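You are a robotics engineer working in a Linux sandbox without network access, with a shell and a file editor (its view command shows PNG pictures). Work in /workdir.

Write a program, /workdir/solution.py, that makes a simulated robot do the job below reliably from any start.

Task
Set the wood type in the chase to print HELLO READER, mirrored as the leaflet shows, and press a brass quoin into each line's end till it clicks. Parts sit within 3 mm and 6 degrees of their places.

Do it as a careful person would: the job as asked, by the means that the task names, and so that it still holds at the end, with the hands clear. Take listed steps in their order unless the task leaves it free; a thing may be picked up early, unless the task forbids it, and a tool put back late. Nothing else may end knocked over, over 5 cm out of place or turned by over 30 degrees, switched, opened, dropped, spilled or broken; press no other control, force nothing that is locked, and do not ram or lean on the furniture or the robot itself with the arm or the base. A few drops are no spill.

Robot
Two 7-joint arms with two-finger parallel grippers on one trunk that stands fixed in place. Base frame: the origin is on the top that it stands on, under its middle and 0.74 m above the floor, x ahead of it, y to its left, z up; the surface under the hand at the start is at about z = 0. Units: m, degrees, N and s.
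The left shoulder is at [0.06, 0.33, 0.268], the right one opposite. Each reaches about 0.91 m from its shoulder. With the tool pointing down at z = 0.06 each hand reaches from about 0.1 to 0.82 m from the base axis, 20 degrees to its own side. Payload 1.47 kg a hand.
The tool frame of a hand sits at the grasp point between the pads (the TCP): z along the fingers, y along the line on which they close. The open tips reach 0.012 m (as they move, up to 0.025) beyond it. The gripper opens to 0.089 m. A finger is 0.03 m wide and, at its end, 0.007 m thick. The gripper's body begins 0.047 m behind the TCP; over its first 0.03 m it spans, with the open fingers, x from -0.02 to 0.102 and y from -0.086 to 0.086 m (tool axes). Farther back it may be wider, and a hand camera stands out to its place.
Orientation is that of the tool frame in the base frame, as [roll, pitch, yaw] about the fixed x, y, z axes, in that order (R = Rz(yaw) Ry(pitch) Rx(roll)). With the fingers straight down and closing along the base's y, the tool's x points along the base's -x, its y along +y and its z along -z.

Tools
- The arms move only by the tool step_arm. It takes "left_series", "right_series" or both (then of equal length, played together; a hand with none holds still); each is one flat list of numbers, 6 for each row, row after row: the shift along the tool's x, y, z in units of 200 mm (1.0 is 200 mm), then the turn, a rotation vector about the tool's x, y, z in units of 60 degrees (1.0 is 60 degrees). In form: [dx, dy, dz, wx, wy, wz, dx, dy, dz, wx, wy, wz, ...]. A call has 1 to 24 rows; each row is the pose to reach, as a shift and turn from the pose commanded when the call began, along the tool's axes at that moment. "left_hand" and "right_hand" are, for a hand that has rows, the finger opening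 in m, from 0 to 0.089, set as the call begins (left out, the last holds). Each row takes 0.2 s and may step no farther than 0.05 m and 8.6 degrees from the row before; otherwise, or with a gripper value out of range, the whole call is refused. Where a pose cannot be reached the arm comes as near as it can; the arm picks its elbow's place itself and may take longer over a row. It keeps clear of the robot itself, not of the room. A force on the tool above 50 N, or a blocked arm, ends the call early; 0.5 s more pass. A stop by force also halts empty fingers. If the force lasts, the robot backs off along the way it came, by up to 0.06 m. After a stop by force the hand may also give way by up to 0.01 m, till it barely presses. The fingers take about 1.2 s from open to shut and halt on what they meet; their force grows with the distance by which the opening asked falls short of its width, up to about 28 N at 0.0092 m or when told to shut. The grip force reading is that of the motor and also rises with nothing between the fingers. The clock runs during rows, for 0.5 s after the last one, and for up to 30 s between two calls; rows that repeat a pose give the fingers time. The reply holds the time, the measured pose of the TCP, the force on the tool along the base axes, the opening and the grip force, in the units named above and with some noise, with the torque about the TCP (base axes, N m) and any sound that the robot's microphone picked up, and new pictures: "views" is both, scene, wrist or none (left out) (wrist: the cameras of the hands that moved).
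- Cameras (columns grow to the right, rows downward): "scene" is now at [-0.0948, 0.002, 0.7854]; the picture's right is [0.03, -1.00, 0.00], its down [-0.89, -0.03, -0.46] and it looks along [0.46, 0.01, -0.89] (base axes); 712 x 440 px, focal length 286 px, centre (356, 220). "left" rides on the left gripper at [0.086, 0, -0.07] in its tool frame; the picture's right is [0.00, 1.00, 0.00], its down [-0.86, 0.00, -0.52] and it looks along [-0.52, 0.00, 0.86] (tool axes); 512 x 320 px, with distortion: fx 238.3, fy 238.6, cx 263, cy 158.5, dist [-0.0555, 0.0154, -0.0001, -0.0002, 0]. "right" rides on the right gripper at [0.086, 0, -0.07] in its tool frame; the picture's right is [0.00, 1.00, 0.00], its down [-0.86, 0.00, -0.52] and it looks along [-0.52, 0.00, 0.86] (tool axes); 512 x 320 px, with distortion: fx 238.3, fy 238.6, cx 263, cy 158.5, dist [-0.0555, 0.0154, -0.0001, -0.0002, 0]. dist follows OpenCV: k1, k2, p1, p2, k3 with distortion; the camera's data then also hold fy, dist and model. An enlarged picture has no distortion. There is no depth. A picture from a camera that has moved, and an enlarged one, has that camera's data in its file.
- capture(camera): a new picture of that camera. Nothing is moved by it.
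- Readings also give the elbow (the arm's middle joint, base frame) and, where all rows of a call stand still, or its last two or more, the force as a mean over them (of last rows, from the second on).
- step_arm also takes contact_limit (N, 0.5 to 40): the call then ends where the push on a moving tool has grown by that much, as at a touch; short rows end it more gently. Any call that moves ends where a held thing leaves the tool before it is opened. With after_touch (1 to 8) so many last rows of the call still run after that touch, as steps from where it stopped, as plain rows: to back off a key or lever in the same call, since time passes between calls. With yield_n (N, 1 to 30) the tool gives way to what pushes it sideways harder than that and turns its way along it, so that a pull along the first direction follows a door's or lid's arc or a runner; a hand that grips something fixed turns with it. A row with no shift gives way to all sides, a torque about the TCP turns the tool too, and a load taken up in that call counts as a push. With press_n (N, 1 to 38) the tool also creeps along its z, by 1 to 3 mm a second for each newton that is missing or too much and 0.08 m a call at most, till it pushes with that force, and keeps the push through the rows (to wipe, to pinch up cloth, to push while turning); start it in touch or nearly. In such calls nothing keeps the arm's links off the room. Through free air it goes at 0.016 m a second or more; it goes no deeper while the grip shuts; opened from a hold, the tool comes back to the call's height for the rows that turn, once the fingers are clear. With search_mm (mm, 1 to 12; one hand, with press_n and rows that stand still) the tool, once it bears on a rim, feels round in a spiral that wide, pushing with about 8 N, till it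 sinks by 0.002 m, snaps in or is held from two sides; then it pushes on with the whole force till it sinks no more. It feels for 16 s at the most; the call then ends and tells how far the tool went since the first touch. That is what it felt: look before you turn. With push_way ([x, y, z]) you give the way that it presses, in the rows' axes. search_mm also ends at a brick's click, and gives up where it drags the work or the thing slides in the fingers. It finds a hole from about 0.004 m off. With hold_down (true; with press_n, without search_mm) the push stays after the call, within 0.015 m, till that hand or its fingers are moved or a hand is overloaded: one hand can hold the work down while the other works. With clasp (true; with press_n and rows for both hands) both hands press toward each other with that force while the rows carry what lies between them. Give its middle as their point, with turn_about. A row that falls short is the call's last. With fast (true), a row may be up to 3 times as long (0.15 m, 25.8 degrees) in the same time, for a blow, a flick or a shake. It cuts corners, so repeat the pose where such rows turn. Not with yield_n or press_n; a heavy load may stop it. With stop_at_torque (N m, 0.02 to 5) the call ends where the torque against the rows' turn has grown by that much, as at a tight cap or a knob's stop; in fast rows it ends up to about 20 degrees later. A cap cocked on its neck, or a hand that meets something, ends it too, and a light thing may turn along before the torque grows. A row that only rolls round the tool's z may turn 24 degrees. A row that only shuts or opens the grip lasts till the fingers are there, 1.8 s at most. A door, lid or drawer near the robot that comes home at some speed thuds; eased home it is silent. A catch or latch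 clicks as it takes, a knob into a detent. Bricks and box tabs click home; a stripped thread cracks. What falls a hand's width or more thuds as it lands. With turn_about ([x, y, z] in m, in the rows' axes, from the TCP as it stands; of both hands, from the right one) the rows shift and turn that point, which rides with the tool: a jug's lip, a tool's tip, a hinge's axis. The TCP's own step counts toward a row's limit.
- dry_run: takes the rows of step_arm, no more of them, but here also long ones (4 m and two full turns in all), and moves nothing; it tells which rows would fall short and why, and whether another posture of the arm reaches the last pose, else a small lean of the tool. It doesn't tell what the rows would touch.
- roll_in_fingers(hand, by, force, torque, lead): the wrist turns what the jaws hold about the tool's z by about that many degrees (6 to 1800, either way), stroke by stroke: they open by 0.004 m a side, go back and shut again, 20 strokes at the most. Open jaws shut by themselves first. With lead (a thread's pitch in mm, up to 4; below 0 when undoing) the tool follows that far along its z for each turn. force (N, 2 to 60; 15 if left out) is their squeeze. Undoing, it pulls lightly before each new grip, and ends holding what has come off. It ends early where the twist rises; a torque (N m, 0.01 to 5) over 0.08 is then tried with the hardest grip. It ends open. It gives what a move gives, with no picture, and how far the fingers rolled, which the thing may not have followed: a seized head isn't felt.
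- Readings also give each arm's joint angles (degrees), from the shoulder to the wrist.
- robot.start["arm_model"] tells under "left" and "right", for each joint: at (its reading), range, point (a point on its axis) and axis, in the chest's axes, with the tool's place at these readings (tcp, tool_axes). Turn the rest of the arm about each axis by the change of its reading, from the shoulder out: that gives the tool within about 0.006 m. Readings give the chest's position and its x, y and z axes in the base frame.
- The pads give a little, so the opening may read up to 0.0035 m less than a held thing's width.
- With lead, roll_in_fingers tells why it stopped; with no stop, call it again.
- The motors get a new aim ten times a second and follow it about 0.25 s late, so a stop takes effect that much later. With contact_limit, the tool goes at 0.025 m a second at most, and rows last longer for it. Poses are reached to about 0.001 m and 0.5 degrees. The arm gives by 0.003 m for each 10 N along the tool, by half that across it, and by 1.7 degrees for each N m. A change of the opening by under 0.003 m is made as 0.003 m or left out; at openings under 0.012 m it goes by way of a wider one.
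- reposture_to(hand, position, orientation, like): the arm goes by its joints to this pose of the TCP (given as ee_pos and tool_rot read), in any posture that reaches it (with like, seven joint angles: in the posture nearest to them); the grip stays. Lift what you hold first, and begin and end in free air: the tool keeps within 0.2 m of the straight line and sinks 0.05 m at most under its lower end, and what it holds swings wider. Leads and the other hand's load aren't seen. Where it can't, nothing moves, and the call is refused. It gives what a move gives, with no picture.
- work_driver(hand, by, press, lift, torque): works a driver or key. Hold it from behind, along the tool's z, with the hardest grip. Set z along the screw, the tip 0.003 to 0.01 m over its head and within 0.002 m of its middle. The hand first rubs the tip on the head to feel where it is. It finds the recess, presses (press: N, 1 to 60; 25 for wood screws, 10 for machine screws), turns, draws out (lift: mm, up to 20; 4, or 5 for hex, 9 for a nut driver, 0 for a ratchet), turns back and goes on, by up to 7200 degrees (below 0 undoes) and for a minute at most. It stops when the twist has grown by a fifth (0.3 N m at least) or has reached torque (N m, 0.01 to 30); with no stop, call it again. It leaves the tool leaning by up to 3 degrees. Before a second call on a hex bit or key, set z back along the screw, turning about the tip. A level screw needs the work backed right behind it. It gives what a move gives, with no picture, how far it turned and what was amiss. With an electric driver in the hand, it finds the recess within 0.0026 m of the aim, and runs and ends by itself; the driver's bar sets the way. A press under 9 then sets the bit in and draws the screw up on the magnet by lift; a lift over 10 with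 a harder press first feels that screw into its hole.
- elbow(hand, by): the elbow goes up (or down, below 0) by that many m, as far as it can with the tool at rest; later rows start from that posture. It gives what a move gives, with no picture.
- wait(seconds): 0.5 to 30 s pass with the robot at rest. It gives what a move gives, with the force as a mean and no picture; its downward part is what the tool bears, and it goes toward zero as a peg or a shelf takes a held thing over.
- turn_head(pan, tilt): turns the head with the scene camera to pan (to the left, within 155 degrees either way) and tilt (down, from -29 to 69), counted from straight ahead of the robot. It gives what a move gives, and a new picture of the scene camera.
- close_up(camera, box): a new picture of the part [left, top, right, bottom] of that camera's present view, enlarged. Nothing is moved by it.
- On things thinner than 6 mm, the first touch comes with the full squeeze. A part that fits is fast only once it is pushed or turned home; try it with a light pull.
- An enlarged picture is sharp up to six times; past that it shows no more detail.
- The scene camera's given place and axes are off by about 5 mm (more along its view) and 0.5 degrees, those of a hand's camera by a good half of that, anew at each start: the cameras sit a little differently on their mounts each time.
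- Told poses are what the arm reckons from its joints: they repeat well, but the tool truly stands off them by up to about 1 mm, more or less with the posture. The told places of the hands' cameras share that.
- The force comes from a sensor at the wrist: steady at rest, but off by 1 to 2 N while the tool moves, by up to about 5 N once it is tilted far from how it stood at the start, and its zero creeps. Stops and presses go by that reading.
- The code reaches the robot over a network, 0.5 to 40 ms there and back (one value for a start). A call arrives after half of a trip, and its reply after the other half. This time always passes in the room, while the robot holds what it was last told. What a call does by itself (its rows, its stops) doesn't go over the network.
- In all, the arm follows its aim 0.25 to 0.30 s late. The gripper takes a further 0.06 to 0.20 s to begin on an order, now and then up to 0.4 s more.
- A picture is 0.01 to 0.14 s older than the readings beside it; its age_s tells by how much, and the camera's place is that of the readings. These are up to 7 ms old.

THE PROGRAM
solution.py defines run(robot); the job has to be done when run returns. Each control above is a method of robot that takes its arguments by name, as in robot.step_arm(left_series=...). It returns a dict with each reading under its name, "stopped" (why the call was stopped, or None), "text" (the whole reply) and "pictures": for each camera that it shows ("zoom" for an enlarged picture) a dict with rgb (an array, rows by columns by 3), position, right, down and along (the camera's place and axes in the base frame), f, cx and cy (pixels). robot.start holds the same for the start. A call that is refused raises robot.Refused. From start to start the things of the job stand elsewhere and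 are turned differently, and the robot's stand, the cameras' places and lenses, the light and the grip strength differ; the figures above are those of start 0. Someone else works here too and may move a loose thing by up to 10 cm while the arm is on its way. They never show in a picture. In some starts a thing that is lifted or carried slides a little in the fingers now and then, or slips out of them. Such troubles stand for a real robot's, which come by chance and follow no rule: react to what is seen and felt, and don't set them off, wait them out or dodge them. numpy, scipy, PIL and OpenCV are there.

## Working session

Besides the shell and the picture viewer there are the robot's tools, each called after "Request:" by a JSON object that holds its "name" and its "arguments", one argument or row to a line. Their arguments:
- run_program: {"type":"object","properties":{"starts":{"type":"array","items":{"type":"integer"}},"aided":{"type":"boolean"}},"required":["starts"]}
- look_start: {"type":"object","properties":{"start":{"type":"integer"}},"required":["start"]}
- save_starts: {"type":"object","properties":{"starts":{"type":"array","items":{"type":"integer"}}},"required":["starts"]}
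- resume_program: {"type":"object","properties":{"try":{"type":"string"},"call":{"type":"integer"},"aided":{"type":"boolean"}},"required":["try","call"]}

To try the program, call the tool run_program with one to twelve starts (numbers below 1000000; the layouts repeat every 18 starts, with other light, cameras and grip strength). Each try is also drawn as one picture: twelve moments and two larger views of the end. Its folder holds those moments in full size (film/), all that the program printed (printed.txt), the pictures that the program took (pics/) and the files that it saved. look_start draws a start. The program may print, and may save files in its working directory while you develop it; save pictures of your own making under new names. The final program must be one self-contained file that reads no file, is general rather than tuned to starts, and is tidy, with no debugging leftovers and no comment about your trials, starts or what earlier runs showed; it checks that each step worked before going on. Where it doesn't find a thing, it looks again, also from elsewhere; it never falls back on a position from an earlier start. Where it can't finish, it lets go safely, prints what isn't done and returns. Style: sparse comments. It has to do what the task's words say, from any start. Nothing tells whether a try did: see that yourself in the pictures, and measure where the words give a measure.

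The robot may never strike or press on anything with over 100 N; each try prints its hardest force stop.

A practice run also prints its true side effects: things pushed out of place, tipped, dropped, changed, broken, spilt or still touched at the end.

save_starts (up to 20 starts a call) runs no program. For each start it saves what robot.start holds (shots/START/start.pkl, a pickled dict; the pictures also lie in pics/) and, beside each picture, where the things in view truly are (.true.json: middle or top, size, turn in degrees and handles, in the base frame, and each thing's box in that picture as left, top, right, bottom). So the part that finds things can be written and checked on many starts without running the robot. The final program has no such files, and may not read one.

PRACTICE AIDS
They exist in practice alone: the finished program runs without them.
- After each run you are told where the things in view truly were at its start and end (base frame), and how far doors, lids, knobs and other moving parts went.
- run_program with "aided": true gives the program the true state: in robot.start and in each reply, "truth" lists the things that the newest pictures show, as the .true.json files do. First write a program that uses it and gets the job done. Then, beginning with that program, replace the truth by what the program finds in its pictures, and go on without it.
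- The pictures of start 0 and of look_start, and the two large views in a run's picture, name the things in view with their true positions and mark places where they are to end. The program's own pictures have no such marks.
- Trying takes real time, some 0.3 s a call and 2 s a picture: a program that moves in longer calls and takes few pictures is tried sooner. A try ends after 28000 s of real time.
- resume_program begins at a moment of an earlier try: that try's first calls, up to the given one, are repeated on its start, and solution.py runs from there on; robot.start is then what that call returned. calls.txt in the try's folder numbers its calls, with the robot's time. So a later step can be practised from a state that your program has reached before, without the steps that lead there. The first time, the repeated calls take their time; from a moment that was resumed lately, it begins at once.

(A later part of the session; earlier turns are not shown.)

```bash
cd /workdir; cat src/a_geom.py; cat src/c_arm.py
```

```text
"""Sets HELLO READER in the chase, mirrored, and locks each line with a brass quoin."""
import contextlib
import functools
import itertools
from collections import Counter

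import cv2
import numpy as np
from scipy.ndimage import map_coordinates, percentile_filter
from scipy.spatial.transform import Rotation

MM = 0.001
HANDS = ("left", "right")
CAMERAS = ("scene", *HANDS)
UP = np.array([0.0, 0.0, 1.0])


class Trouble(Exception):
    """A step did not work; the part in work is looked for and tried anew."""


class Hindered(Trouble):
    """No move is open at all."""


# ---------------------------------------------------------------- poses

def pose(rot=None, at=(0, 0, 0)):
    T = np.eye(4)
    if rot is not None:
        T[:3, :3] = rot
    T[:3, 3] = at
    return T


def turn(vector):
    return cv2.Rodrigues(np.asarray(vector, float))[0]


def rotvec(rot):
    return Rotation.from_matrix(rot).as_rotvec()


def about(axis, degrees):
    return turn(np.eye(3)["xyz".index(axis)] * np.radians(degrees))


def inv(T):
    return pose(T[:3, :3].T, -T[:3, :3].T @ T[:3, 3])


def apply(T, points):
    return np.asarray(points, float) @ T[:3, :3].T + T[:3, 3]


def shifted(T, by):
    return pose(T[:3, :3], T[:3, 3] + by)


def nudged(T, twist):
    """T shifted by twist[:3] and turned in place by twist[3:], both in base axes."""
    return pose(turn(twist[3:]) @ T[:3, :3], T[:3, 3] + twist[:3])


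def gap(A, B):
    """Distance (m) and angle (degrees) between two poses."""
    cosine = (np.sum(A[:3, :3] * B[:3, :3]) - 1) / 2
    return np.linalg.norm(A[:3, 3] - B[:3, 3]), np.degrees(np.arccos(np.clip(cosine, -1, 1)))


def unit(v):
    return v / np.maximum(np.linalg.norm(v, axis=-1, keepdims=True), 1e-12)


def apart(a, b):
    return np.linalg.norm(np.asarray(a)[..., :2] - np.asarray(b)[..., :2], axis=-1)


def levelled(rot):
    """These axes, tipped till the steepest of them is vertical."""
    steepest = rot[:, np.abs(rot[2]).argmax()]
    return Rotation.align_vectors([UP * np.sign(steepest[2])], [steepest])[0].as_matrix() @ rot


def heading(v):
    return np.degrees(np.arctan2(v[1], v[0]))


def wrap(degrees):
    return (degrees + 180) % 360 - 180


def pointing_down(yaw, lean=0.0):
    """Tool axes with x toward yaw; a positive lean raises the camera's side."""
    return about("z", yaw) @ np.diag([1.0, -1.0, -1.0]) @ about("y", lean)


def yaw_of(T):
    return heading(T[:3, 1]) + 90


def glide(A, B, step=0.04, spin=None):
    """Poses from A (left out) to B; spin is the turn about the vertical, which may go the long way."""
    if spin is None:
        spin = wrap(yaw_of(B) - yaw_of(A))
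    rest = rotvec(A[:3, :3].T @ about("z", -spin) @ B[:3, :3])
    angle = np.linalg.norm(np.degrees(A[:3, :3] @ rest) + UP * spin)
    n = max(1, int(np.ceil(max(gap(A, B)[0] / step, angle / 7.0, abs(spin) / 7.0))))
    return [pose(about("z", spin * t) @ A[:3, :3] @ turn(rest * t), A[:3, 3] + (B[:3, 3] - A[:3, 3]) * t)
            for t in np.arange(1, n + 1) / n]


def box_points(lo, hi, spacing):
    lo, hi = np.asarray(lo, float), np.asarray(hi, float)
    ticks = [np.linspace(a, b, int(np.ceil((b - a) / spacing)) + 1) for a, b in zip(lo, hi)]
    grid = np.stack(np.meshgrid(*ticks, indexing="ij"), -1).reshape(-1, 3)
    return grid[(np.isclose(grid, lo) | np.isclose(grid, hi)).any(1)]


def corners(lo, hi):
    return np.array(list(itertools.product(*zip(lo, hi))), float)

import pickle, time  #D
LOG, CLOCK = [], [time.time(), None]  #D
def keep(**item):  #D
    item["view"] = dict(item["view"], rgb=cv2.imencode(".png", item["view"]["rgb"])[1]) if "view" in item else None  #D
    LOG.append(item)  #D
def log(*words):  #D
    show = lambda w: "%.3f" % w if isinstance(w, float) else ("(%.1f %.1f %.1f y%.1f)" % (*w[:3, 3] * 1000, heading(w[:3, 0])) if getattr(w, "shape", 0) == (4, 4) else np.round(w, 1) if isinstance(w, np.ndarray) else w)  #D
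    with open("trace.txt", "a") as f: print("[%d p%d t%.0f]" % (time.time() - CLOCK[0], len(LOG), CLOCK[1].state["time_s"] if CLOCK[1] else 0), *map(show, words), file=f)  #D

# ---------------------------------------------------------------- arms

class Kinematics:
    """One arm's joints; follow() foretells the postures that it takes along a path."""

    def __init__(self, start, hand):
        model = start["arm_model"][hand]
        chest = pose(np.array(start["chest axes"]).T, start["chest position"])
        self.zero = np.radians(model["at"])
        low, high = np.array(model["range"]).T
        self.limits = np.radians([np.maximum(low + 4, [-180, -62, -70, -180, -100, -180, -180]),
                                  np.minimum(high - 4, [180, 90, 70, 180, 100, 180, 180])])
        self.points = apply(chest, model["point"])
        self.axes = unit(np.array(model["axis"]) @ chest[:3, :3].T)
        self.points[4] += self.axes[4] * ((self.points[3] - self.points[4]) @ self.axes[4])  # the forearm's bend
        tool = Rotation.from_matrix(np.array(model["tool_axes"]).T).as_matrix()
        self.tool = chest @ pose(tool, model["tcp"])
        self.shoulder = self.points[0]
        self.column = rod([*self.shoulder[:2], -0.1], self.shoulder, 0.068)

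    def may_reach(self, T):
        return 0.12 < np.linalg.norm(apply(T, UP * -0.25) - self.shoulder) < 0.77

    def may_spin(self, q, A, B, spin):
        """Rules out turns that lie far beyond the last joint's range."""
        swing = wrap(heading(apply(B, UP * -0.25) - self.shoulder) - heading(apply(A, UP * -0.25) - self.shoulder))
        return abs(np.degrees(q[6]) - (spin - swing) * np.sign(self.axes[6] @ self.tool[:3, 2])) < 225

    def forward(self, q):
        rot, at = np.eye(3), np.zeros(3)
        points, axes = np.empty((7, 3)), np.empty((7, 3))
        for i in range(7):
            points[i], axes[i] = rot @ self.points[i] + at, rot @ self.axes[i]
            rot = rot @ turn(self.axes[i] * (q[i] - self.zero[i]))
            at = points[i] - rot @ self.points[i]
        return pose(rot, at) @ self.tool, points, axes

    def boxes(self, q):
        """The arm in this posture, as obstacles to the other."""
        T, points, _ = self.forward(q)
        links = [*points[[1, 2, 3, 5, 6]], apply(T, UP * -0.03)]
        return [rod(a, b, 0.06) for a, b in zip(links, links[1:])] + [box(T, (0, -0.01, -0.11), (0.1, 0.01, -0.07), 0.015)]

    def follow(self, q, path):
        """Returns the last posture and the joints' places at each pose, or None if out of reach."""
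        places = []
        slack = np.radians([1, 8, 25, 1, 25, 1, 1])
        low, high = np.minimum(self.limits[0], q - slack), np.maximum(self.limits[1], q + slack)
        T, points, axes = self.forward(q)
        for goal in path:
            before = q
            for _ in range(6):
                error = np.r_[goal[:3, 3] - T[:3, 3], cv2.Rodrigues(goal[:3, :3] @ T[:3, :3].T)[0].ravel()]
                if np.abs(error[:3]).max() < 0.001 and np.abs(error[3:]).max() < 0.005:
                    break
                J = np.vstack([np.cross(axes, T[:3, 3] - points).T, axes.T])
                q = q + J.T @ np.linalg.solve(J @ J.T + 1e-5 * np.eye(6), error)
                T, points, axes = self.forward(q)
            else:
                return None
            if (q < low).any() or (q > high).any() or np.abs(q - before).max() > np.radians(30):
                return None
            places.append(points)
        return q, np.array(places)


class Body:
    """The robot's controls, in terms of base-frame poses."""

    def __init__(self, robot):
        self.robot = robot
        self.state = robot.start
        self.arms = {hand: Kinematics(robot.start, hand) for hand in HANDS}
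        self.clicked = False

    def tool(self, hand):
        rot = Rotation.from_euler("xyz", self.state[hand + "_tool_rot"], degrees=True).as_matrix()
        return pose(rot, self.state[hand + "_ee_pos"])

    def joints(self, hand):
        return np.radians(self.state[hand + "_joint angles"])

    def opening(self, hand):
        return self.state[hand + "_opening"]

    def force(self, hand):
        return np.array(self.state[hand + "_contact_force"])

    def rows(self, hand, path):
        back, rows, last = inv(self.tool(hand)), [], np.zeros(3)
        for T in path:
            step = back @ T
            short = np.degrees(rotvec(step[:3, :3]))
            last = min(short, short - 360 * unit(short), key=lambda way: np.linalg.norm(way - last))
            rows.append([*map(float, step[:3, 3] / 0.2), *map(float, last / 60)])
        return rows

    def step(self, hand, rows, opening=None, **options):
        options[hand + "_series"] = [value for row in rows for value in row]
        if opening is not None:
            options[hand + "_hand"] = float(opening)
        try:
            self.state = self.robot.step_arm(**options)
        except self.robot.Refused as refusal:
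            raise Trouble(str(refusal)) from None
        self.clicked |= any(sound in str(self.state.get("heard")) for sound in ("click", "snap"))
        if self.state["stopped"] and "contact_limit" not in options: log("  STOP", self.state["stopped"], self.force(hand))  #D
        if "heard" in self.state: log("  heard", self.state["heard"])  #D
        return self.state["stopped"]

    def follow(self, hand, path, opening=None, **options):
        """Plays the path; returns why it was stopped, or None."""
        path = list(path)
        while path:
            here = self.tool(hand)
            distance, angle = gap(here, path[0])
            if distance > 0.048 or angle > 8:
                path[:1] = glide(here, path[0])
            count = len(list(itertools.takewhile(lambda T: gap(here, T)[1] < 165, path[:24])))
            stopped = self.step(hand, self.rows(hand, path[:count]), opening, **options)
            if stopped:
                return stopped
            distance, angle = gap(self.tool(hand), path[count - 1])
            if "press_n" not in options and (distance > 0.006 or angle > 4):
                return "fell short"
            path, opening = path[count:], None
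        return None

    def go(self, hand, *goals, step=0.04, **options):
        stops = [self.tool(hand), *goals]
        return self.follow(hand, sum((glide(A, B, step) for A, B in zip(stops, goals)), []), **options)

    def fingers(self, hand):
        """Convex point sets that enclose the fingers."""
        y = self.opening(hand) / 2 / MM
        pieces = (((-15, y, -14), (15, y + 7, 24.5)), ((-8, y, -25), (8, y + 14, 17)), ((-9, y, -60), (9, y + 30, -20)))
        return [apply(self.tool(hand), corners(*piece) * [1, side, 1] * MM) for piece in pieces for side in (-1, 1)]

    def grip(self, hand, opening):
        if abs(self.opening(hand) - opening) > 2 * MM:
            self.step(hand, [[0.0] * 6], opening)

    def holds(self, hand, width):
        return self.state[hand + "_gripper_force"] > 8 and -3.8 * MM < self.opening(hand) - width < 1.5 * MM

    def reaches(self, hand, path):
        """Asks the robot itself whether it can pass these poses."""
        keep = [self.tool(hand)]
        for T, following in zip(path, path[1:] + [None]):
            if following is not None:
                done, ahead = T[:3, 3] - keep[-1][:3, 3], following[:3, 3] - T[:3, 3]
                bends = np.linalg.norm(unit(done) - unit(ahead)) > 0.2 and np.linalg.norm(done) > 0.002
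                if not bends and gap(keep[-1], T)[1] < 45:
                    continue
            keep.append(T)
        try:
            reply = self.robot.dry_run(**{hand + "_series": sum(self.rows(hand, keep[1:25]), [])})
        except self.robot.Refused:
            return True
        if "fall short" in reply["text"]: log("DRY", reply["text"])  #D
        return "fall short" not in reply["text"]

    def raise_elbow(self, hand):
        shoulder, elbow, wrist = self.arms[hand].forward(self.joints(hand))[1][[1, 3, 5]]
        if abs(unit(np.cross(wrist - shoulder, UP)) @ (elbow - shoulder)) > 0.07:
            with contextlib.suppress(self.robot.Refused):
                self.state = self.robot.elbow(hand=hand, by=0.4)


class Eyes:
    """The cameras, with what has been learnt of their mounts and colour casts."""

    def __init__(self, body):
        self.body = body
        self.lenses = dict(body.state["pictures"])
        self.mounts = {camera: np.eye(4) for camera in CAMERAS}
        self.tints = dict.fromkeys(CAMERAS)
        self.in_tool = {hand: inv(body.tool(hand)) @ camera_pose(self.lenses[hand]) for hand in HANDS}

    def size(self, camera):
        return np.array(self.lenses[camera]["rgb"].shape[1::-1])

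    def place(self, camera):
        return self.body.tool(camera) @ self.in_tool[camera] if camera in HANDS else camera_pose(self.lenses[camera])

    def pixels(self, camera, points):
        """Where the points lie in the camera's own, distorted picture, and how far off they are."""
        lens, local = self.lenses[camera], apply(inv(self.place(camera)), points)
        flat = local[:, :2] / np.maximum(local[:, 2:], 0.01)
        square = np.minimum((flat ** 2).sum(1, keepdims=True), 2)
        k1, k2 = lens.get("dist", (0, 0))[:2]
        return flat * (1 + k1 * square + k2 * square ** 2) * lens["f"] + [lens["cx"], lens["cy"]], local[:, 2]

    def zoom(self, camera, middle, factor):
        span = self.size(camera) / np.clip(factor, 1, 6)
        corner = np.clip(middle - span / 2, 0, self.size(camera) - span)
        reply = self.body.robot.close_up(camera=camera, box=[int(round(v)) for v in (*corner, *(corner + span))])
        view = View(reply["pictures"]["zoom"], self.mounts[camera], self.tints[camera])
        keep(view=reply["pictures"]["zoom"], camera=camera, mount=self.mounts[camera], tint=self.tints[camera], tool=self.body.tool(camera) if camera in HANDS else None, truth=reply.get("truth"))  #D
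        return view

    def wide(self, camera):
        self.tints[camera] = None
        view = self.zoom(camera, self.size(camera) / 2, 1)
        self.tints[camera] = view.tint
        return view

    def look(self, camera, points):
        pixels, _ = self.pixels(camera, points)
        return self.zoom(camera, (pixels.min(0) + pixels.max(0)) / 2, np.min(self.size(camera) / np.ptp(pixels, axis=0)))

    def tiles(self, camera, points):
        """Overlapping enlargements that show these points at about a millimetre to the pixel."""
        pixels, depths = self.pixels(camera, points)
        size = self.size(camera)
        seen = ((pixels > 0) & (pixels < size)).all(1)
        if not seen.any():
            return
        pixels, grain = pixels[seen], np.percentile(depths[seen], 70) / self.lenses[camera]["f"]
        factor = np.clip(grain / (1.15 * MM), 1, 6)
        inner = size / factor - 0.05 / grain
        counts = np.ceil((np.ptp(pixels, axis=0) + 1) / inner)
        cell = (np.ptp(pixels, axis=0) + 1) / counts
        for index in np.unique((pixels - pixels.min(0)) // cell, axis=0):
            yield self.zoom(camera, pixels.min(0) + (index + 0.5) * cell, np.min(size / (cell + 0.05 / grain)))

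    def viewpoint(self, hand, point, yaw, lean, distance):
        """The tool's pose that brings the point to the middle of its camera's picture."""
        rot = pointing_down(yaw, lean)
        return pose(rot, point - rot @ apply(self.in_tool[hand], UP * distance))

    def turn_head(self, pan, tilt):
        self.body.state = self.body.robot.turn_head(pan=pan, tilt=tilt)
        self.lenses["scene"] = self.body.state["pictures"]["scene"]
```

```bash
cd /workdir; cat src/d_plan.py
```

```text
# ---------------------------------------------------------------- keeping clear

TIP = 24.5 * MM
OPEN = 0.089
HOVER = pose(at=[0, 0, -0.05])
PARKED = {hand: pose(pointing_down(0, 12), [0.27, y, 0.6]) for hand, y in zip(HANDS, (0.24, -0.24))}
PAD = np.stack(np.meshgrid(np.arange(-14, 15, 2), [0], np.arange(-12.5, 24, 2)), -1).reshape(-1, 3) * MM


def other(hand):
    return HANDS[1 - HANDS.index(hand)]


def balls(points, radius):
    return np.insert(np.array(points, float), 3, radius, axis=1)


@functools.cache
def hand_balls(opening):
    """Balls that fill a hand, in its tool frame; those behind the fingers include a margin."""
    y = opening / 2 / MM
    finger = np.vstack([balls([(x, y + 3.5, z) for x in (-12, -6, 0, 6, 12) for z in (21.5, 15, 7, -1, -11)], 4.5),
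                        balls([(0, y + 7.5, z) for z in (11, 2, -8, -18)], 9),
                        balls([(0, y + 14, -30), (0, y / 2 + 36, -42), (0, y / 2 + 51, -52)], 16)])
    return np.vstack([finger, finger * [1, -1, 1, 1],
                      balls(box_points((-14, -43, -105), (24, 43, -55), 25), 18),
                      balls([(-43, 0, -92), (-43, 0, -108), (70, 0, -100), (48, 0, -118)], 24),
                      balls([(92, 0, -80)], 31),
                      balls([(0, 0, z) for z in range(-135, -300, -30)], 51)]) * MM


def laden(part, hold, width):
    load = apply(inv(hold), box_points(-part.shape.half + 4 * MM, part.shape.half - 4 * MM, 12 * MM))
    return np.vstack([hand_balls(width), balls(load, 5 * MM)])


def box(T, low, high, radius=0.0):
    """An obstacle: its pose, half its size and the radius by which it is rounded out."""
    return T @ pose(at=np.add(low, high) / 2), np.subtract(high, low) / 2, radius


def rod(a, b, radius):
    way = np.subtract(b, a)
    return box(pose(Rotation.align_vectors([way], [UP])[0].as_matrix(), a), (0, 0, 0), UP * np.linalg.norm(way), radius)


def part_box(part):
    return part.T, part.shape.half + [0, 0, 0.5 * MM], 0.0


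TABLE = box(np.eye(4), (-2, -2, -1), (2, 2, -2.5 * MM))
MAST = [box(np.eye(4), (-0.1, -0.025, 0.085), (0.075, 0.025, 0.1), 3 * MM), rod((0, 0, -0.1), (0, 0, 0.01), 0.06),
        rod((0, 0, 0), (0, 0, 0.1), 0.04), rod((0, 0, 0.1), (-0.095, 0, 0.785), 0.025)]
ELBOW_BULK = 0.135
HAND_ROOM = np.array([[0, 0, 0.055, 0.055], [0, 0, 0.14, 0.115]])


def clearance(boxes, centres, radii):
    """For each set of balls (the first axis of centres), its least gap to the obstacles, up to 12 mm."""
    gaps = np.ones(centres.shape[:2])
    bottoms, span = centres[..., 2] - radii, np.array([centres.min((0, 1)), centres.max((0, 1))])
    for T, half, radius in boxes:
        extent = np.abs(T[:3, :3]) @ half + radius + 12 * MM
        if (np.abs(T[:3, 3] - span.mean(0)) > extent + np.ptp(span, axis=0) / 2 + np.max(radii)).any():
            continue
        near = bottoms < T[2, 3] + extent[2]
        beyond = np.abs(apply(inv(T), centres[near])) - half
        distance = np.linalg.norm(np.maximum(beyond, 0), axis=1) + np.minimum(beyond.max(1, initial=-9), 0) - radius
        gaps[near] = np.minimum(gaps[near], distance)
    return np.minimum((gaps - radii).min(1), 12 * MM)


def room_for(boxes, poses, hand):
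    poses = np.array(poses)
    return clearance(boxes, hand[:, :3] @ poses[:, :3, :3].transpose(0, 2, 1) + poses[:, None, :3, 3], hand[:, 3])


def room_for_arm(boxes, joints):
    shares = np.linspace(0, 1, 5)[:, None]
    links = [joints[:, a, None] * (1 - shares) + joints[:, b, None] * shares for a, b in ((2, 3), (3, 5), (5, 6))]
    walls = [(T, half, radius) for T, half, radius in boxes if half.min() > 0.4]
    return np.minimum(clearance(boxes, np.concatenate(links, axis=1), 0.06), clearance(walls, joints[:, 3:5], ELBOW_BULK))


def raised(T, hand, height):
    return shifted(T, UP * max(0, height - (apply(T, hand[:, :3])[:, 2] - hand[:, 3]).min()))


def backed_off(T):
    return shifted(T @ pose(at=UP * -0.03), UP * 0.025)


def detour(A, B, spin, hubs):
    """From A to B by way of hubs (x, y, share): there the tool is upright and has made that share of its turn."""
    stops = [pose(pointing_down(yaw_of(A) + spin * share), [x, y, min(A[2, 3], B[2, 3])]) for x, y, share in hubs]
    turns = spin * np.diff([0, *(share for _, _, share in hubs), 1])
    return sum((glide(P, Q, spin=angle) for P, Q, angle in zip([A, *stops], [*stops, B], turns)), [])


def ways(arm, A, B):
    """Lists of hubs: none, then the lane between shoulder and mast where an end lies that far back, then ahead."""
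    yield []
    if min(A[0, 3], B[0, 3]) < 0.05:
        lane = [arm.shoulder + about("z", -np.copysign(angle, arm.shoulder[1]))[:, 0] * 0.21 for angle in (45, 90, 135)]
        for shares in ((0.25, 0.5, 0.75), (0, 0, 0), (1, 1, 1)):
            yield [(x, y, share) for (x, y, _), share in zip(lane if B[0, 3] < A[0, 3] else lane[::-1], shares)]
    for x, y in (0.4, arm.shoulder[1] * 0.9), (0.33, 0):
        for shares in ((0.5,), (0, 1), (0,), (1,)):
            yield [(x, y, share) for share in shares]


def routes(arm, q, A, B, hand, boxes, then=()):
    """Clear paths from A to B after which the arm can also pass the poses in then; each with its last posture."""
    ends = room_for(boxes, [A, B], hand)
    if ends[1] < 0 or not arm.may_reach(B):
        return
    short = wrap(yaw_of(B) - yaw_of(A))
    for hubs, spin in itertools.product(ways(arm, A, B), (short, short - np.copysign(360, short))):
        if not arm.may_spin(q, A, B, spin):
            continue
        last, heights = None, [0.045, 0.12, 0.21, 0.31]
        while heights:
            height = heights.pop(0)
            tops = raised(A, hand, height), raised(B, hand, height)
            if last is not None and np.allclose(tops, last):
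                continue
            last = tops
            path = distinct([A] + glide(A, tops[0]) + detour(*tops, spin, hubs) + glide(tops[1], B))[1:] or [B]
            leeway = [np.array([gap(T, end)[0] for T in path]) * 0.1 - 0.5 * MM for end in (A, B)]
            if (room_for(boxes, path, hand) < np.minimum(np.minimum(*(ends[:, None] + leeway)), 10 * MM)).any():
                continue
            reached = arm.follow(q, path + list(then))
            if reached is None:
                del heights[:-1]
                continue
            links = room_for_arm([item for item in boxes if item is not arm.column], reached[1])
            if links.min() >= min(links[0], 0):
                yield path, reached[0]
                break


def distinct(path):
    return path[:1] + [B for A, B in zip(path, path[1:]) if not np.allclose(A, B, atol=1e-4)]


# ---------------------------------------------------------------- ways to hold a part

class Move:
    """How a hand takes a part; hold is the tool's pose in the part's frame.

    The part goes into the chase, turned by facing, or else onto the table with its axes rolled.
    """

    def __init__(self, hand, part, hold, opening, facing=None, rolled=None):
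        self.hand, self.part, self.hold, self.opening = hand, part, hold, opening
        self.facing, self.rolled = facing, rolled
        self.width = round(2 * np.abs(hold[:3, 1]) @ part.shape.half, 4)

    def over(self, T):
        return T @ self.facing @ self.hold

    @property
    def pick(self):
        return self.part.T @ self.hold

    @property
    def load(self):
        return laden(self.part, self.hold, self.width)

    def lifted(self, boxes):
        """Where the hand takes the part first: straight up, or back along the fingers under an overhang."""
        ways = [shifted(self.pick, UP * 0.035), shifted(self.pick @ HOVER, UP * 0.005)]
        return ways[int(np.argmax(room_for(boxes, ways, self.load) + [3 * MM, 0]))]


def setting_holds(part):
    """Upright holds across the part's length, the pads a little behind the side that will meet its neighbour."""
    x, _, z = part.shape.half
    for cost, back in enumerate((3, 1, 7)):
        for yaw in (0, 180):
            yield cost, pose(pointing_down(yaw), [x - (back + 15) * MM, 0, (13 if part.kind == QUOIN else 12) * MM - z + TIP])


def staging_holds(part, boxes):
    """Holds at any lean, by cost, each with its opening and the axes, rolled toward upright, in which the part is set down."""
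    found = []
    for axis, side in itertools.product(np.flatnonzero(np.abs(part.T[2, :3]) < 0.6), (-1, 1)):
        line, width = side * part.T[:3, axis], 2 * part.shape.half[axis]
        yaw, across, level_line = heading(line) + 90, np.arange(3) != axis, unit(line * [1, 1, 0])
        bank = Rotation.align_vectors([line], [level_line])[0].as_matrix()
        level = levelled(bank.T @ part.T[:3, :3])
        for roll, lean in itertools.product((0, 82, -82), (0, 10, -10, 20, -20, 28, -28, 36, 45, 54, 62)):
            rolled = turn(level_line * np.radians(roll)) @ level
            if roll and rolled[2, 2] < level[2, 2] + 0.5:
                continue
            rot = bank @ pointing_down(yaw, lean)
            low = part.corners[:, 2].min() + 15 * MM * abs(rot[2, 0])
            picks = [pose(rot, part.at + bank @ (UP * (low + rise * MM - part.at[2]) + about("z", yaw)[:, 0] * aside * MM)
                          - rot[:, 2] * TIP) for rise in (1.5, 6, 11, 16, 21) for aside in range(-16, 17, 4)]
            holds = inv(part.T) @ np.array(picks)
            overlap = np.array([4 * (np.abs(apply(hold, PAD)) < part.shape.half)[:, across].all(1).sum() for hold in holds])
            puts = part.shape.resting(rolled, [0, 0]) @ holds
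            leans = abs(lean) + np.degrees(np.arccos(np.clip(-puts[0, 2, 2], -1, 1)))
            for cost, spare in enumerate((12 * MM, 6 * MM)):
                hand = hand_balls(round(width + spare, 3))
                fits = (overlap > 90) & (room_for(boxes, picks, hand) > 0.5 * MM) & (room_for([TABLE], puts, hand) > 2.5 * MM)
                if fits.any():
                    best = np.argmax(np.minimum(overlap, 260) * fits)
                    cost += leans / 60 - min(overlap[best], 260) / 150 + 4 * (rolled[2, 2] < 0.9) * (not roll)
                    found.append((cost, holds[best], round(width + spare, 3), rolled))
                    break
    return sorted(found, key=lambda item: item[0])
```

```bash
cd /workdir; sed -n 1,380p src/e_task.py
```

```text
# ---------------------------------------------------------------- knowing the table

class Place:
    """Where a part belongs, in the chase's frame; part is the one that has been set there."""

    def __init__(self, kind, row, along):
        self.kind, self.row, self.part = kind, row, None
        quoin = kind == QUOIN
        self.T = SHAPES[kind].resting(np.eye(3), [along, SLOTS[row, :, 1].mean()], BED + quoin * 0.5 * MM)
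        self.entry = shifted(self.T, [0 if quoin else -3 * MM, 0, 0])

    def __str__(self):
        return f"the {self.kind} of {LINES[self.row]}"


def places():
    """The leaflet's order: each line from right to left, then its quoin."""
    for row, (line, ((left, _), (right, _))) in enumerate(zip(LINES, SLOTS)):
        for letter in line:
            yield Place(letter, row, right - WIDTH[letter] / 2)
            right -= WIDTH[letter]
        yield Place(QUOIN, row, (left + right) / 2)


class Bench:
    """What is known of the table, and the ways to look at it and to move over it."""

    def __init__(self, robot):
        self.body = Body(robot)
        CLOCK[1] = self.body  #D
        self.eyes = Eyes(self.body)
        self.places = list(places())
        self.parts, self.patches = [], []
        self.given_up = Counter()
        self.scenery = [TABLE, *MAST]
        self.resting = {hand: self.body.joints(hand) for hand in HANDS}
        self.active = None
        self.chase = self.leaflet = self.area = self.spots = None

    def set_parts(self):
        return [place.part for place in self.places if place.part]

    def missing(self):
        needed = Counter(place.kind for place in self.places if not place.part)
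        return needed - Counter(part.kind for part in self.parts) - self.given_up

    def on_chase(self, point):
        xy = apply(inv(self.chase), point)[:2]
        return (xy > CHASE[0] - 9 * MM).all() and (xy < CHASE[1] + 9 * MM).all()

    def likely_height(self, point):
        """That of the middle of a part which has come down there."""
        return 0.035 if self.on_chase(point) else 0.015

    def obstacles(self, hand, without=None):
        arms = self.body.arms
        return [*self.scenery, *(arm.column for arm in arms.values()), *arms[other(hand)].boxes(self.resting[other(hand)]),
                *(part_box(part) for part in self.parts + self.set_parts() if part is not without)]

    def routes(self, hand, goal, shape, then=(), without=None, start=None):
        q, T = start or (self.body.joints(hand), self.body.tool(hand))
        return routes(self.body.arms[hand], q, T, goal, shape, self.obstacles(hand, without), then)

    def travel(self, hand, goal, shape, then=(), without=None, opening=None):
        """Goes to the goal by a clear path; gives False, without moving, where there is none."""
        for path, _ in itertools.islice(self.routes(hand, goal, shape, then, without), 3):
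            if self.body.reaches(hand, path + list(then)):
                told = self.body.arms[hand].follow(self.body.joints(hand), path)[0]  #D
                stopped = self.body.follow(hand, path + [goal], opening)
                log("  travel", hand[0], len(path), np.degrees(self.body.joints(hand)).round(), np.degrees(told - self.body.joints(hand)).round(), stopped or "")  #D
                if stopped:
                    raise Trouble("stopped on the way: " + stopped)
                return True
        return False

    def unfold(self, hand, shape):
        """Takes the hand to some high, upright pose on its way home."""
        tool = self.body.tool(hand)
        keep(noway=(hand, self.body.joints(hand), tool, shape, self.obstacles(hand)), start={k: v for k, v in self.body.robot.start.items() if k != "pictures"}); log("NOWAY to park", hand)  #D
        for height, share, spin in itertools.product((0.3, 0.15), (0.5, 0), (0, 90, -90)):
            at = tool[:2, 3] + share * (PARKED[hand] - tool)[:2, 3]
            if self.travel(hand, pose(pointing_down(yaw_of(tool) + spin), [*at, max(height, tool[2, 3])]), shape):
                return

    def park(self, hand):
        shape = hand_balls(round(self.body.opening(hand), 3))
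        for _ in range(3):
            parked = self.travel(hand, PARKED[hand], shape)
            if not parked:
                self.unfold(hand, shape)
            self.body.raise_elbow(hand)
            self.resting[hand] = self.body.joints(hand)
            if parked:
                return
        raise Trouble("no way to park")

    def use(self, hand):
        """Parks whichever other hand is at work."""
        if self.active not in (hand, None):
            self.park(self.active)
        self.active = hand

    def hands_for(self, point):
        return sorted(HANDS, key=lambda hand: self.effort(hand, point))

    def effort(self, hand, point):
        return (hand != self.active) + 10 * max(apart(point, self.body.arms[hand].shoulder) - 0.55, 0)

    def clear_view(self):
        for hand in HANDS:
            tool = self.body.tool(hand)
            self.body.go(hand, shifted(tool, UP * max(0.42 - tool[2, 3], 0)), step=0.03)
            self.resting[hand] = self.body.joints(hand)
        waiting = list(HANDS)
        for hand in HANDS * 2:
            if hand in waiting:
                with contextlib.suppress(Trouble):
                    self.park(hand)
                    waiting.remove(hand)
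        if waiting:
            raise Trouble("no way to park")

    def find_chase(self):
        """Gives the wide views in which it was found."""
        for pan in (None, 0, -35, 35):
            if pan is not None:
                self.eyes.turn_head(pan, 60)
            views = {camera: self.eyes.wide(camera) for camera in CAMERAS}
            for camera, view in views.items():
                fits = [fit_outline(view, CHASE_OUTLINE, T, ON_TABLE, (8, 5, 3)) for T in chase_guesses(view)]
                T = max(fits, key=lambda fit: fit[1])[0]
                closer = self.eyes.look(camera, apply(T, rectangle(CHASE * 1.3, RIM)))
                T, share = max((fit_outline(closer, CHASE_OUTLINE, T @ half, ON_TABLE, (6, 4, 2.5))
                                for half in (np.eye(4), HALF_TURN)), key=lambda fit: fit[1])
                log("chase", camera, [round(f[1], 2) for f in fits], T, share)  #D
                if share > 0.5:
                    self.chase = T
                    return views
        raise Trouble("the chase is not in sight")

    def find_scenery(self, views):
        for camera, view in views.items():
            view.camera = view.told @ self.eyes.mounts[camera]
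        self.leaflet, share = find_leaflet(views.values(), self.chase)
        log("leaflet", inv(self.chase) @ self.leaflet, share)  #D
        behind = apply(inv(self.chase) @ self.leaflet, [0, LEAFLET_DEPTH, 0])[1]
        self.scenery = [TABLE, *MAST,
                        box(self.chase, (*CHASE[0], -1), (*CHASE[1], RIM - 2.5 * MM)),
                        box(self.chase, (-0.116, -0.012, -1), (0.116, 0.012, 0.012)),
                        box(self.leaflet @ PAGE, (*SHEET[0], -0.12), (*SHEET[2], 0), 8 * MM),
                        box(self.chase, (-2, behind, -1), (2, 2, 2))]
        grid = np.stack(np.meshgrid(np.arange(-0.48, 0.49, 0.03), np.arange(-0.33, 0.3, 0.03), [0.02]), -1).reshape(-1, 3)
        self.area = apply(self.chase, grid)
        self.area = self.area[clearance(self.scenery[-2:], self.area[:, None], 0.0) > 0]
        for camera, view in views.items():
            for T, size in find_clutter(view, [apply(self.leaflet, LEAFLET)]):
                if apply(inv(self.chase), T[:3, 3])[1] < behind:
                    log("clutter", camera, T, size * 1000)  #D
                    self.scenery.append(box(T, size * [-1, -1, -1], size, 5 * MM))

    def calibration_poses(self, hand):
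        side = np.sign(self.body.arms[hand].shoulder[1])
        return [self.eyes.viewpoint(hand, apply(self.chase, UP * RIM), heading(self.chase[:3, 1]) + side * angle, *rest)
                for angle, *rest in ((90, 0, 0.19), (0, 25, 0.3), (-90, 0, 0.19), (-170, 15, 0.22), (45, 0, 0.22), (-45, 0, 0.22))]

    def calibrate(self, hand):
        """Finds how the hand's camera truly sits, and where the chase truly lies, from views of several sides."""
        self.use(hand)
        sightings, fits = [], []
        for goal in self.calibration_poses(hand):
            if not self.travel(hand, goal, hand_balls(OPEN), opening=OPEN):
                continue
            view = self.eyes.look(hand, apply(self.chase, rectangle(CHASE * 1.1, RIM)))
            T, share = fit_chase(view, self.chase, view.cover(self.body.fingers(hand), 2 * MM))
            log("calibration view", hand, goal, T, share)  #D
            if share > 0.62:
                sightings.append((view, T))
                fits = [solve_mount(some, self.chase, MOUNT, ON_TABLE)
                        for some in itertools.combinations(sightings, min(len(sightings), 3))]
            if len(sightings) >= 3 and min(fit[2] for fit in fits) < 0.45:
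                break
        if fits:
            self.eyes.mounts[hand], self.chase, _ = min(fits, key=lambda fit: fit[2])
            log("mount", hand, self.chase, self.eyes.mounts[hand][:3, 3] * 1000, rotvec(self.eyes.mounts[hand][:3, :3]) * 1000, _)  #D

    def hidden(self, camera, view, parts=()):
        """What the leaflet, the fingers, the chase's brass plates, the type that is set and these parts cover."""
        hidden = view.cover([apply(self.leaflet, LEAFLET), *(self.body.fingers(camera) if camera in HANDS else [])])
        plates = [apply(self.chase, rectangle(span, BED)) for span in PLATES]
        margin = 1.5 * MM + 2.5 * view.grain(view.cast(view.size / 2, 0.01))
        return hidden | view.cover(plates + [part.corners for part in [*self.set_parts(), *parts]], margin)

    def read(self, camera, view, middle, half):
        """The upright letters and the quoins that the view shows on the table, within so far of the middle."""
        found = read_letters(view, pose(at=[*middle[:2], 11.5 * MM]) @ FACE, half, self.hidden(camera, view))
        found += read_quoins(view, self.hidden(camera, view) | view.cover([part.corners for part in found], MM))
        return [part for part in found if not self.on_chase(part.at) and apart(part.at, self.area).min() < 0.03]

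    def unknown_patches(self, camera, view):
        """Patches of wood or brass that are no known part: the hull of each and about where it lies."""
        for _, hull in find_patches(view, self.hidden(camera, view, self.parts), 0.12):
            yield hull, view.cast(centre_of(hull), self.likely_height(view.cast(centre_of(hull), 0.035)))

    def notice(self, found):
        """Takes sightings into the list of parts, unless a finer or better one tells the same."""
        for part in found:
            known = [old for old in self.parts if apart(old.at, part.at) < 18 * MM]
            if not any(old.grain < 0.6 * part.grain and old.kind == part.kind and apart(old.at, part.at) < 8 * MM
                       or part.grain > 0.6 * MM and old.grain < np.inf and old.score > part.score for old in known):
                self.parts = [old for old in self.parts if old not in known] + [part]

    def scan(self, camera, points):
        for view in self.eyes.tiles(camera, points):
            shown = points[view.inside(view.project(points), -20)]
            if len(shown):
                middle = (shown.min(0) + shown.max(0)) / 2
                found = self.read(camera, view, middle, np.ptp(shown, axis=0).max() / 2 + 0.02)
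                self.notice(found)
                self.patches += [at for _, at in self.unknown_patches(camera, view)]
                log("scan", camera, " ".join("%s%.2f(%.0f,%.0f)" % (p.kind[0], p.score, *p.at[:2] * 1000) for p in found), "patches", " ".join("(%.0f,%.0f)" % (*at[:2] * 1000,) for _, at in self.unknown_patches(camera, view)))  #D

    def survey(self):
        self.use(None)
        for camera in CAMERAS:
            self.scan(camera, self.area)

    def aim(self, hand, point, yaws, leans, distance):
        """Points the hand's camera at the point in the first of these ways that is open; gives whether one was."""
        for yaw, lean in itertools.product(yaws, leans):
            goal = self.eyes.viewpoint(hand, np.r_[point[:2], self.likely_height(point)], yaw, lean, distance)
            if next(self.routes(hand, goal, hand_balls(OPEN)), None):
                self.use(hand)
                if self.travel(hand, goal, hand_balls(OPEN), opening=OPEN):
                    return True
        return False

    def look_round(self, point):
        """Scans the table round the point from a hand brought near it."""
        for (distance, leans), hand in itertools.product(((0.34, (15, 0)), (0.45, (0, -15))), self.hands_for(point)):
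            now = yaw_of(self.body.tool(hand))
            if self.aim(hand, point, (now, heading(point), now + 90, now - 90, now + 180), leans, distance):
                return self.scan(hand, self.area[apart(self.area, point) < 0.2])

    def examine(self, point):
        """Looks at a spot from all sides for a missing part that has toppled, or has come down on the chase."""
        silhouettes, sides_seen, blanks = [], [], 0
        for hand in self.hands_for(point):
            for yaw in yaw_of(self.body.tool(hand)) + np.array([0, 90, 180, 270, 315, 225, 135, 45]):
                if len(silhouettes) == 4 or blanks > 1 + len(silhouettes) or not self.missing():
                    break
                if any(abs(wrap(yaw - side)) < 40 for side in sides_seen) or not self.aim(hand, point, [yaw], (-15, 0), 0.21):
                    continue
                sides_seen.append(yaw)
                view = self.eyes.look(hand, np.r_[point[:2], 0] + corners((-0.05, -0.05, 0), (0.05, 0.05, 0.055)))
                self.notice([part for part in self.read(hand, view, point, 0.08) if part.kind != QUOIN])
                hull, at = min(self.unknown_patches(hand, view), key=lambda patch: apart(patch[1], point), default=(None, None))
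                log("examine", hand, yaw, point[:2] * 1000, None if at is None else at * 1000)  #D
                keep(examine=dict(parts=[(p.kind, p.T) for p in self.parts], set=[(p.kind, p.T) for p in self.set_parts()], chase=self.chase, leaflet=self.leaflet, point=point, missing=self.missing()))  #D
                if hull is None or apart(at, point) > 0.06:
                    blanks += 1
                    continue
                silhouettes.append(Silhouette(view, hull, self.hidden(hand, view, self.parts)))
                point = meeting_point(silhouettes) if len(silhouettes) > 2 else at
        if len(silhouettes) < 2 or not self.missing():
            return
        part = max((fit_tumbled(kind, silhouettes) for kind in self.missing()), key=lambda fit: fit.score)
        log("TUMBLED", part.kind, part.T, part.T[2, :3] * 10, part.score)  #D
        if part.flat:
            part.T = pose(levelled(part.T[:3, :3]), part.at)
        if part.flat and part.corners[:, 2].min() < 4 * MM:
            part.T = part.shape.resting(part.T[:3, :3], part.at)
        if part.score > 0.25:
            self.parts.append(part)

    def looks(self, point):
        """Takes one look after another: round the point, with all cameras, at the chase, into each nook."""
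        if point is not None:
            yield self.look_round(point)
        yield self.survey()
        if point is not None:
            self.patches += [point, *(part.at for part in self.set_parts()[1::2])]
            yield
        unseen = self.area
        while len(unseen) > 0.15 * len(self.area):
            nook = unseen[np.argmin(apart(unseen, self.chase[:3, 3] / 2))]
            yield self.look_round(nook)
            unseen = unseen[apart(unseen, nook) > 0.17]

    def search(self, point=None):
        """Looks for the parts that are missing; those that do not turn up are given up for now."""
        if not self.missing():
            return
        log("missing", self.missing(), point)  #D
        self.patches, examined = [], []
        for _ in self.looks(point):
            for patch in sorted(self.patches, key=lambda at: apart(at, self.chase[:3, 3] if point is None else point)):
                known = [*examined, *(part.at for part in self.parts)]
                if self.missing() and all(apart(patch, at) > 0.018 for at in known) and self.is_open(patch):
                    examined.append(patch)
                    self.examine(patch)
            if not self.missing():
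                return
        self.given_up += self.missing()

    def is_open(self, point):
        """Whether the point is on the free part of the table, not at a box, a tray or the robot's foot."""
        furniture = [*MAST, *self.scenery[len(MAST) + 3:]]
        return apart(point, self.area).min() < 0.03 and clearance(furniture, point[None, None], 0.0)[0] > 5 * MM

    def settle_in(self):
        self.clear_view()
        views = self.find_chase()
        self.find_scenery(views)
        for hand in HANDS:
            self.calibrate(hand)
        self.use(None)
        view = self.eyes.look("scene", apply(self.chase, rectangle(CHASE * 1.3, RIM)))
        T, share = fit_chase(view, self.chase, None)
        if share > 0.5:
            self.eyes.mounts["scene"] = solve_mount([(view, T)], self.chase, 2 * MOUNT, np.zeros(6))[0]
        log("scene mount", T, share, self.eyes.mounts["scene"][:3, 3] * 1000, rotvec(self.eyes.mounts["scene"][:3, :3]) * 1000)  #D
        self.find_scenery(views)
        self.search()
        marks = [part.at for part in self.parts] + [arm.shoulder for arm in self.body.arms.values()]
        hull = cv2.convexHull(np.vstack([marks, apply(self.leaflet, LEAFLET[:2])])[:, :2].astype(np.float32))
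        self.spots = np.array([at for at in self.area[:, :2] if cv2.pointPolygonTest(hull, at, True) > 0.01])
        log("parts", " ".join("%s%.2f(%.0f,%.0f)" % (p.kind[0], p.score, *p.at[:2] * 1000) for p in self.parts), len(self.spots))  #D


# ---------------------------------------------------------------- the job

class Job(Bench):
    def __init__(self, robot):
        super().__init__(robot)
        self.held = self.last_seen = None
        self.failures = []

    # ---- choosing a move

    def reach(self, move):
        """The posture and pose in which the hand has lifted the part, if it can get there."""
        hand, pick = move.hand, move.pick
        failures = sum(who == hand and np.all(np.less(gap(T, pick), (0.012, 8))) for who, T in self.failures)
        if failures > (move.opening - move.width < 9 * MM):
            return None
        boxes, shape = self.obstacles(hand, move.part), hand_balls(move.opening)
        descent = glide(pick @ HOVER, pick, 0.015)
        if room_for(boxes, descent, shape).min() < 0:
            return None
        lifted = move.lifted(boxes)
        route = next(self.routes(hand, pick @ HOVER, shape, [*descent, lifted], move.part), None)
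        return route and (route[1], lifted)

    def plan_setting(self, place, parts):
        options = []
        for part, hand in itertools.product(parts, HANDS):
            tool = self.body.tool(hand)
            for half, (cost, hold), spare in itertools.product((np.eye(4), HALF_TURN)[:1 + part.symmetric],
                                                               setting_holds(part), (12, 6)):
                move = Move(hand, part, half @ hold, round(LENGTH + spare * MM, 3), facing=half)
                distance, angle = gap(tool, move.pick @ HOVER)
                cost = 0.8 * cost + (spare < 12) + self.effort(hand, part.at) + min(distance, 0.3) + angle / 400
                options.append((cost, len(options), move))
        hopeless = set()
        for _, _, move in sorted(options):
            way = (move.hand, move.part, round(yaw_of(move.pick)) % 360, move.facing[0, 0] > 0)
            boxes = self.obstacles(move.hand, move.part)
            if way in hopeless or room_for(boxes, [move.pick], hand_balls(move.opening))[0] < 0:
                continue
            start, put = self.reach(move), move.over(self.chase @ place.entry)
            if start and next(self.routes(move.hand, shifted(put, UP * 0.03), move.load, [put], move.part, start), None):
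                return move
            hopeless.add(way)
        return None

    def plan_staging(self, parts):
        for part in parts:
            boxes = self.obstacles(self.active or HANDS[0], part)
            for _, hold, opening, rolled in staging_holds(part, boxes)[:30]:
```

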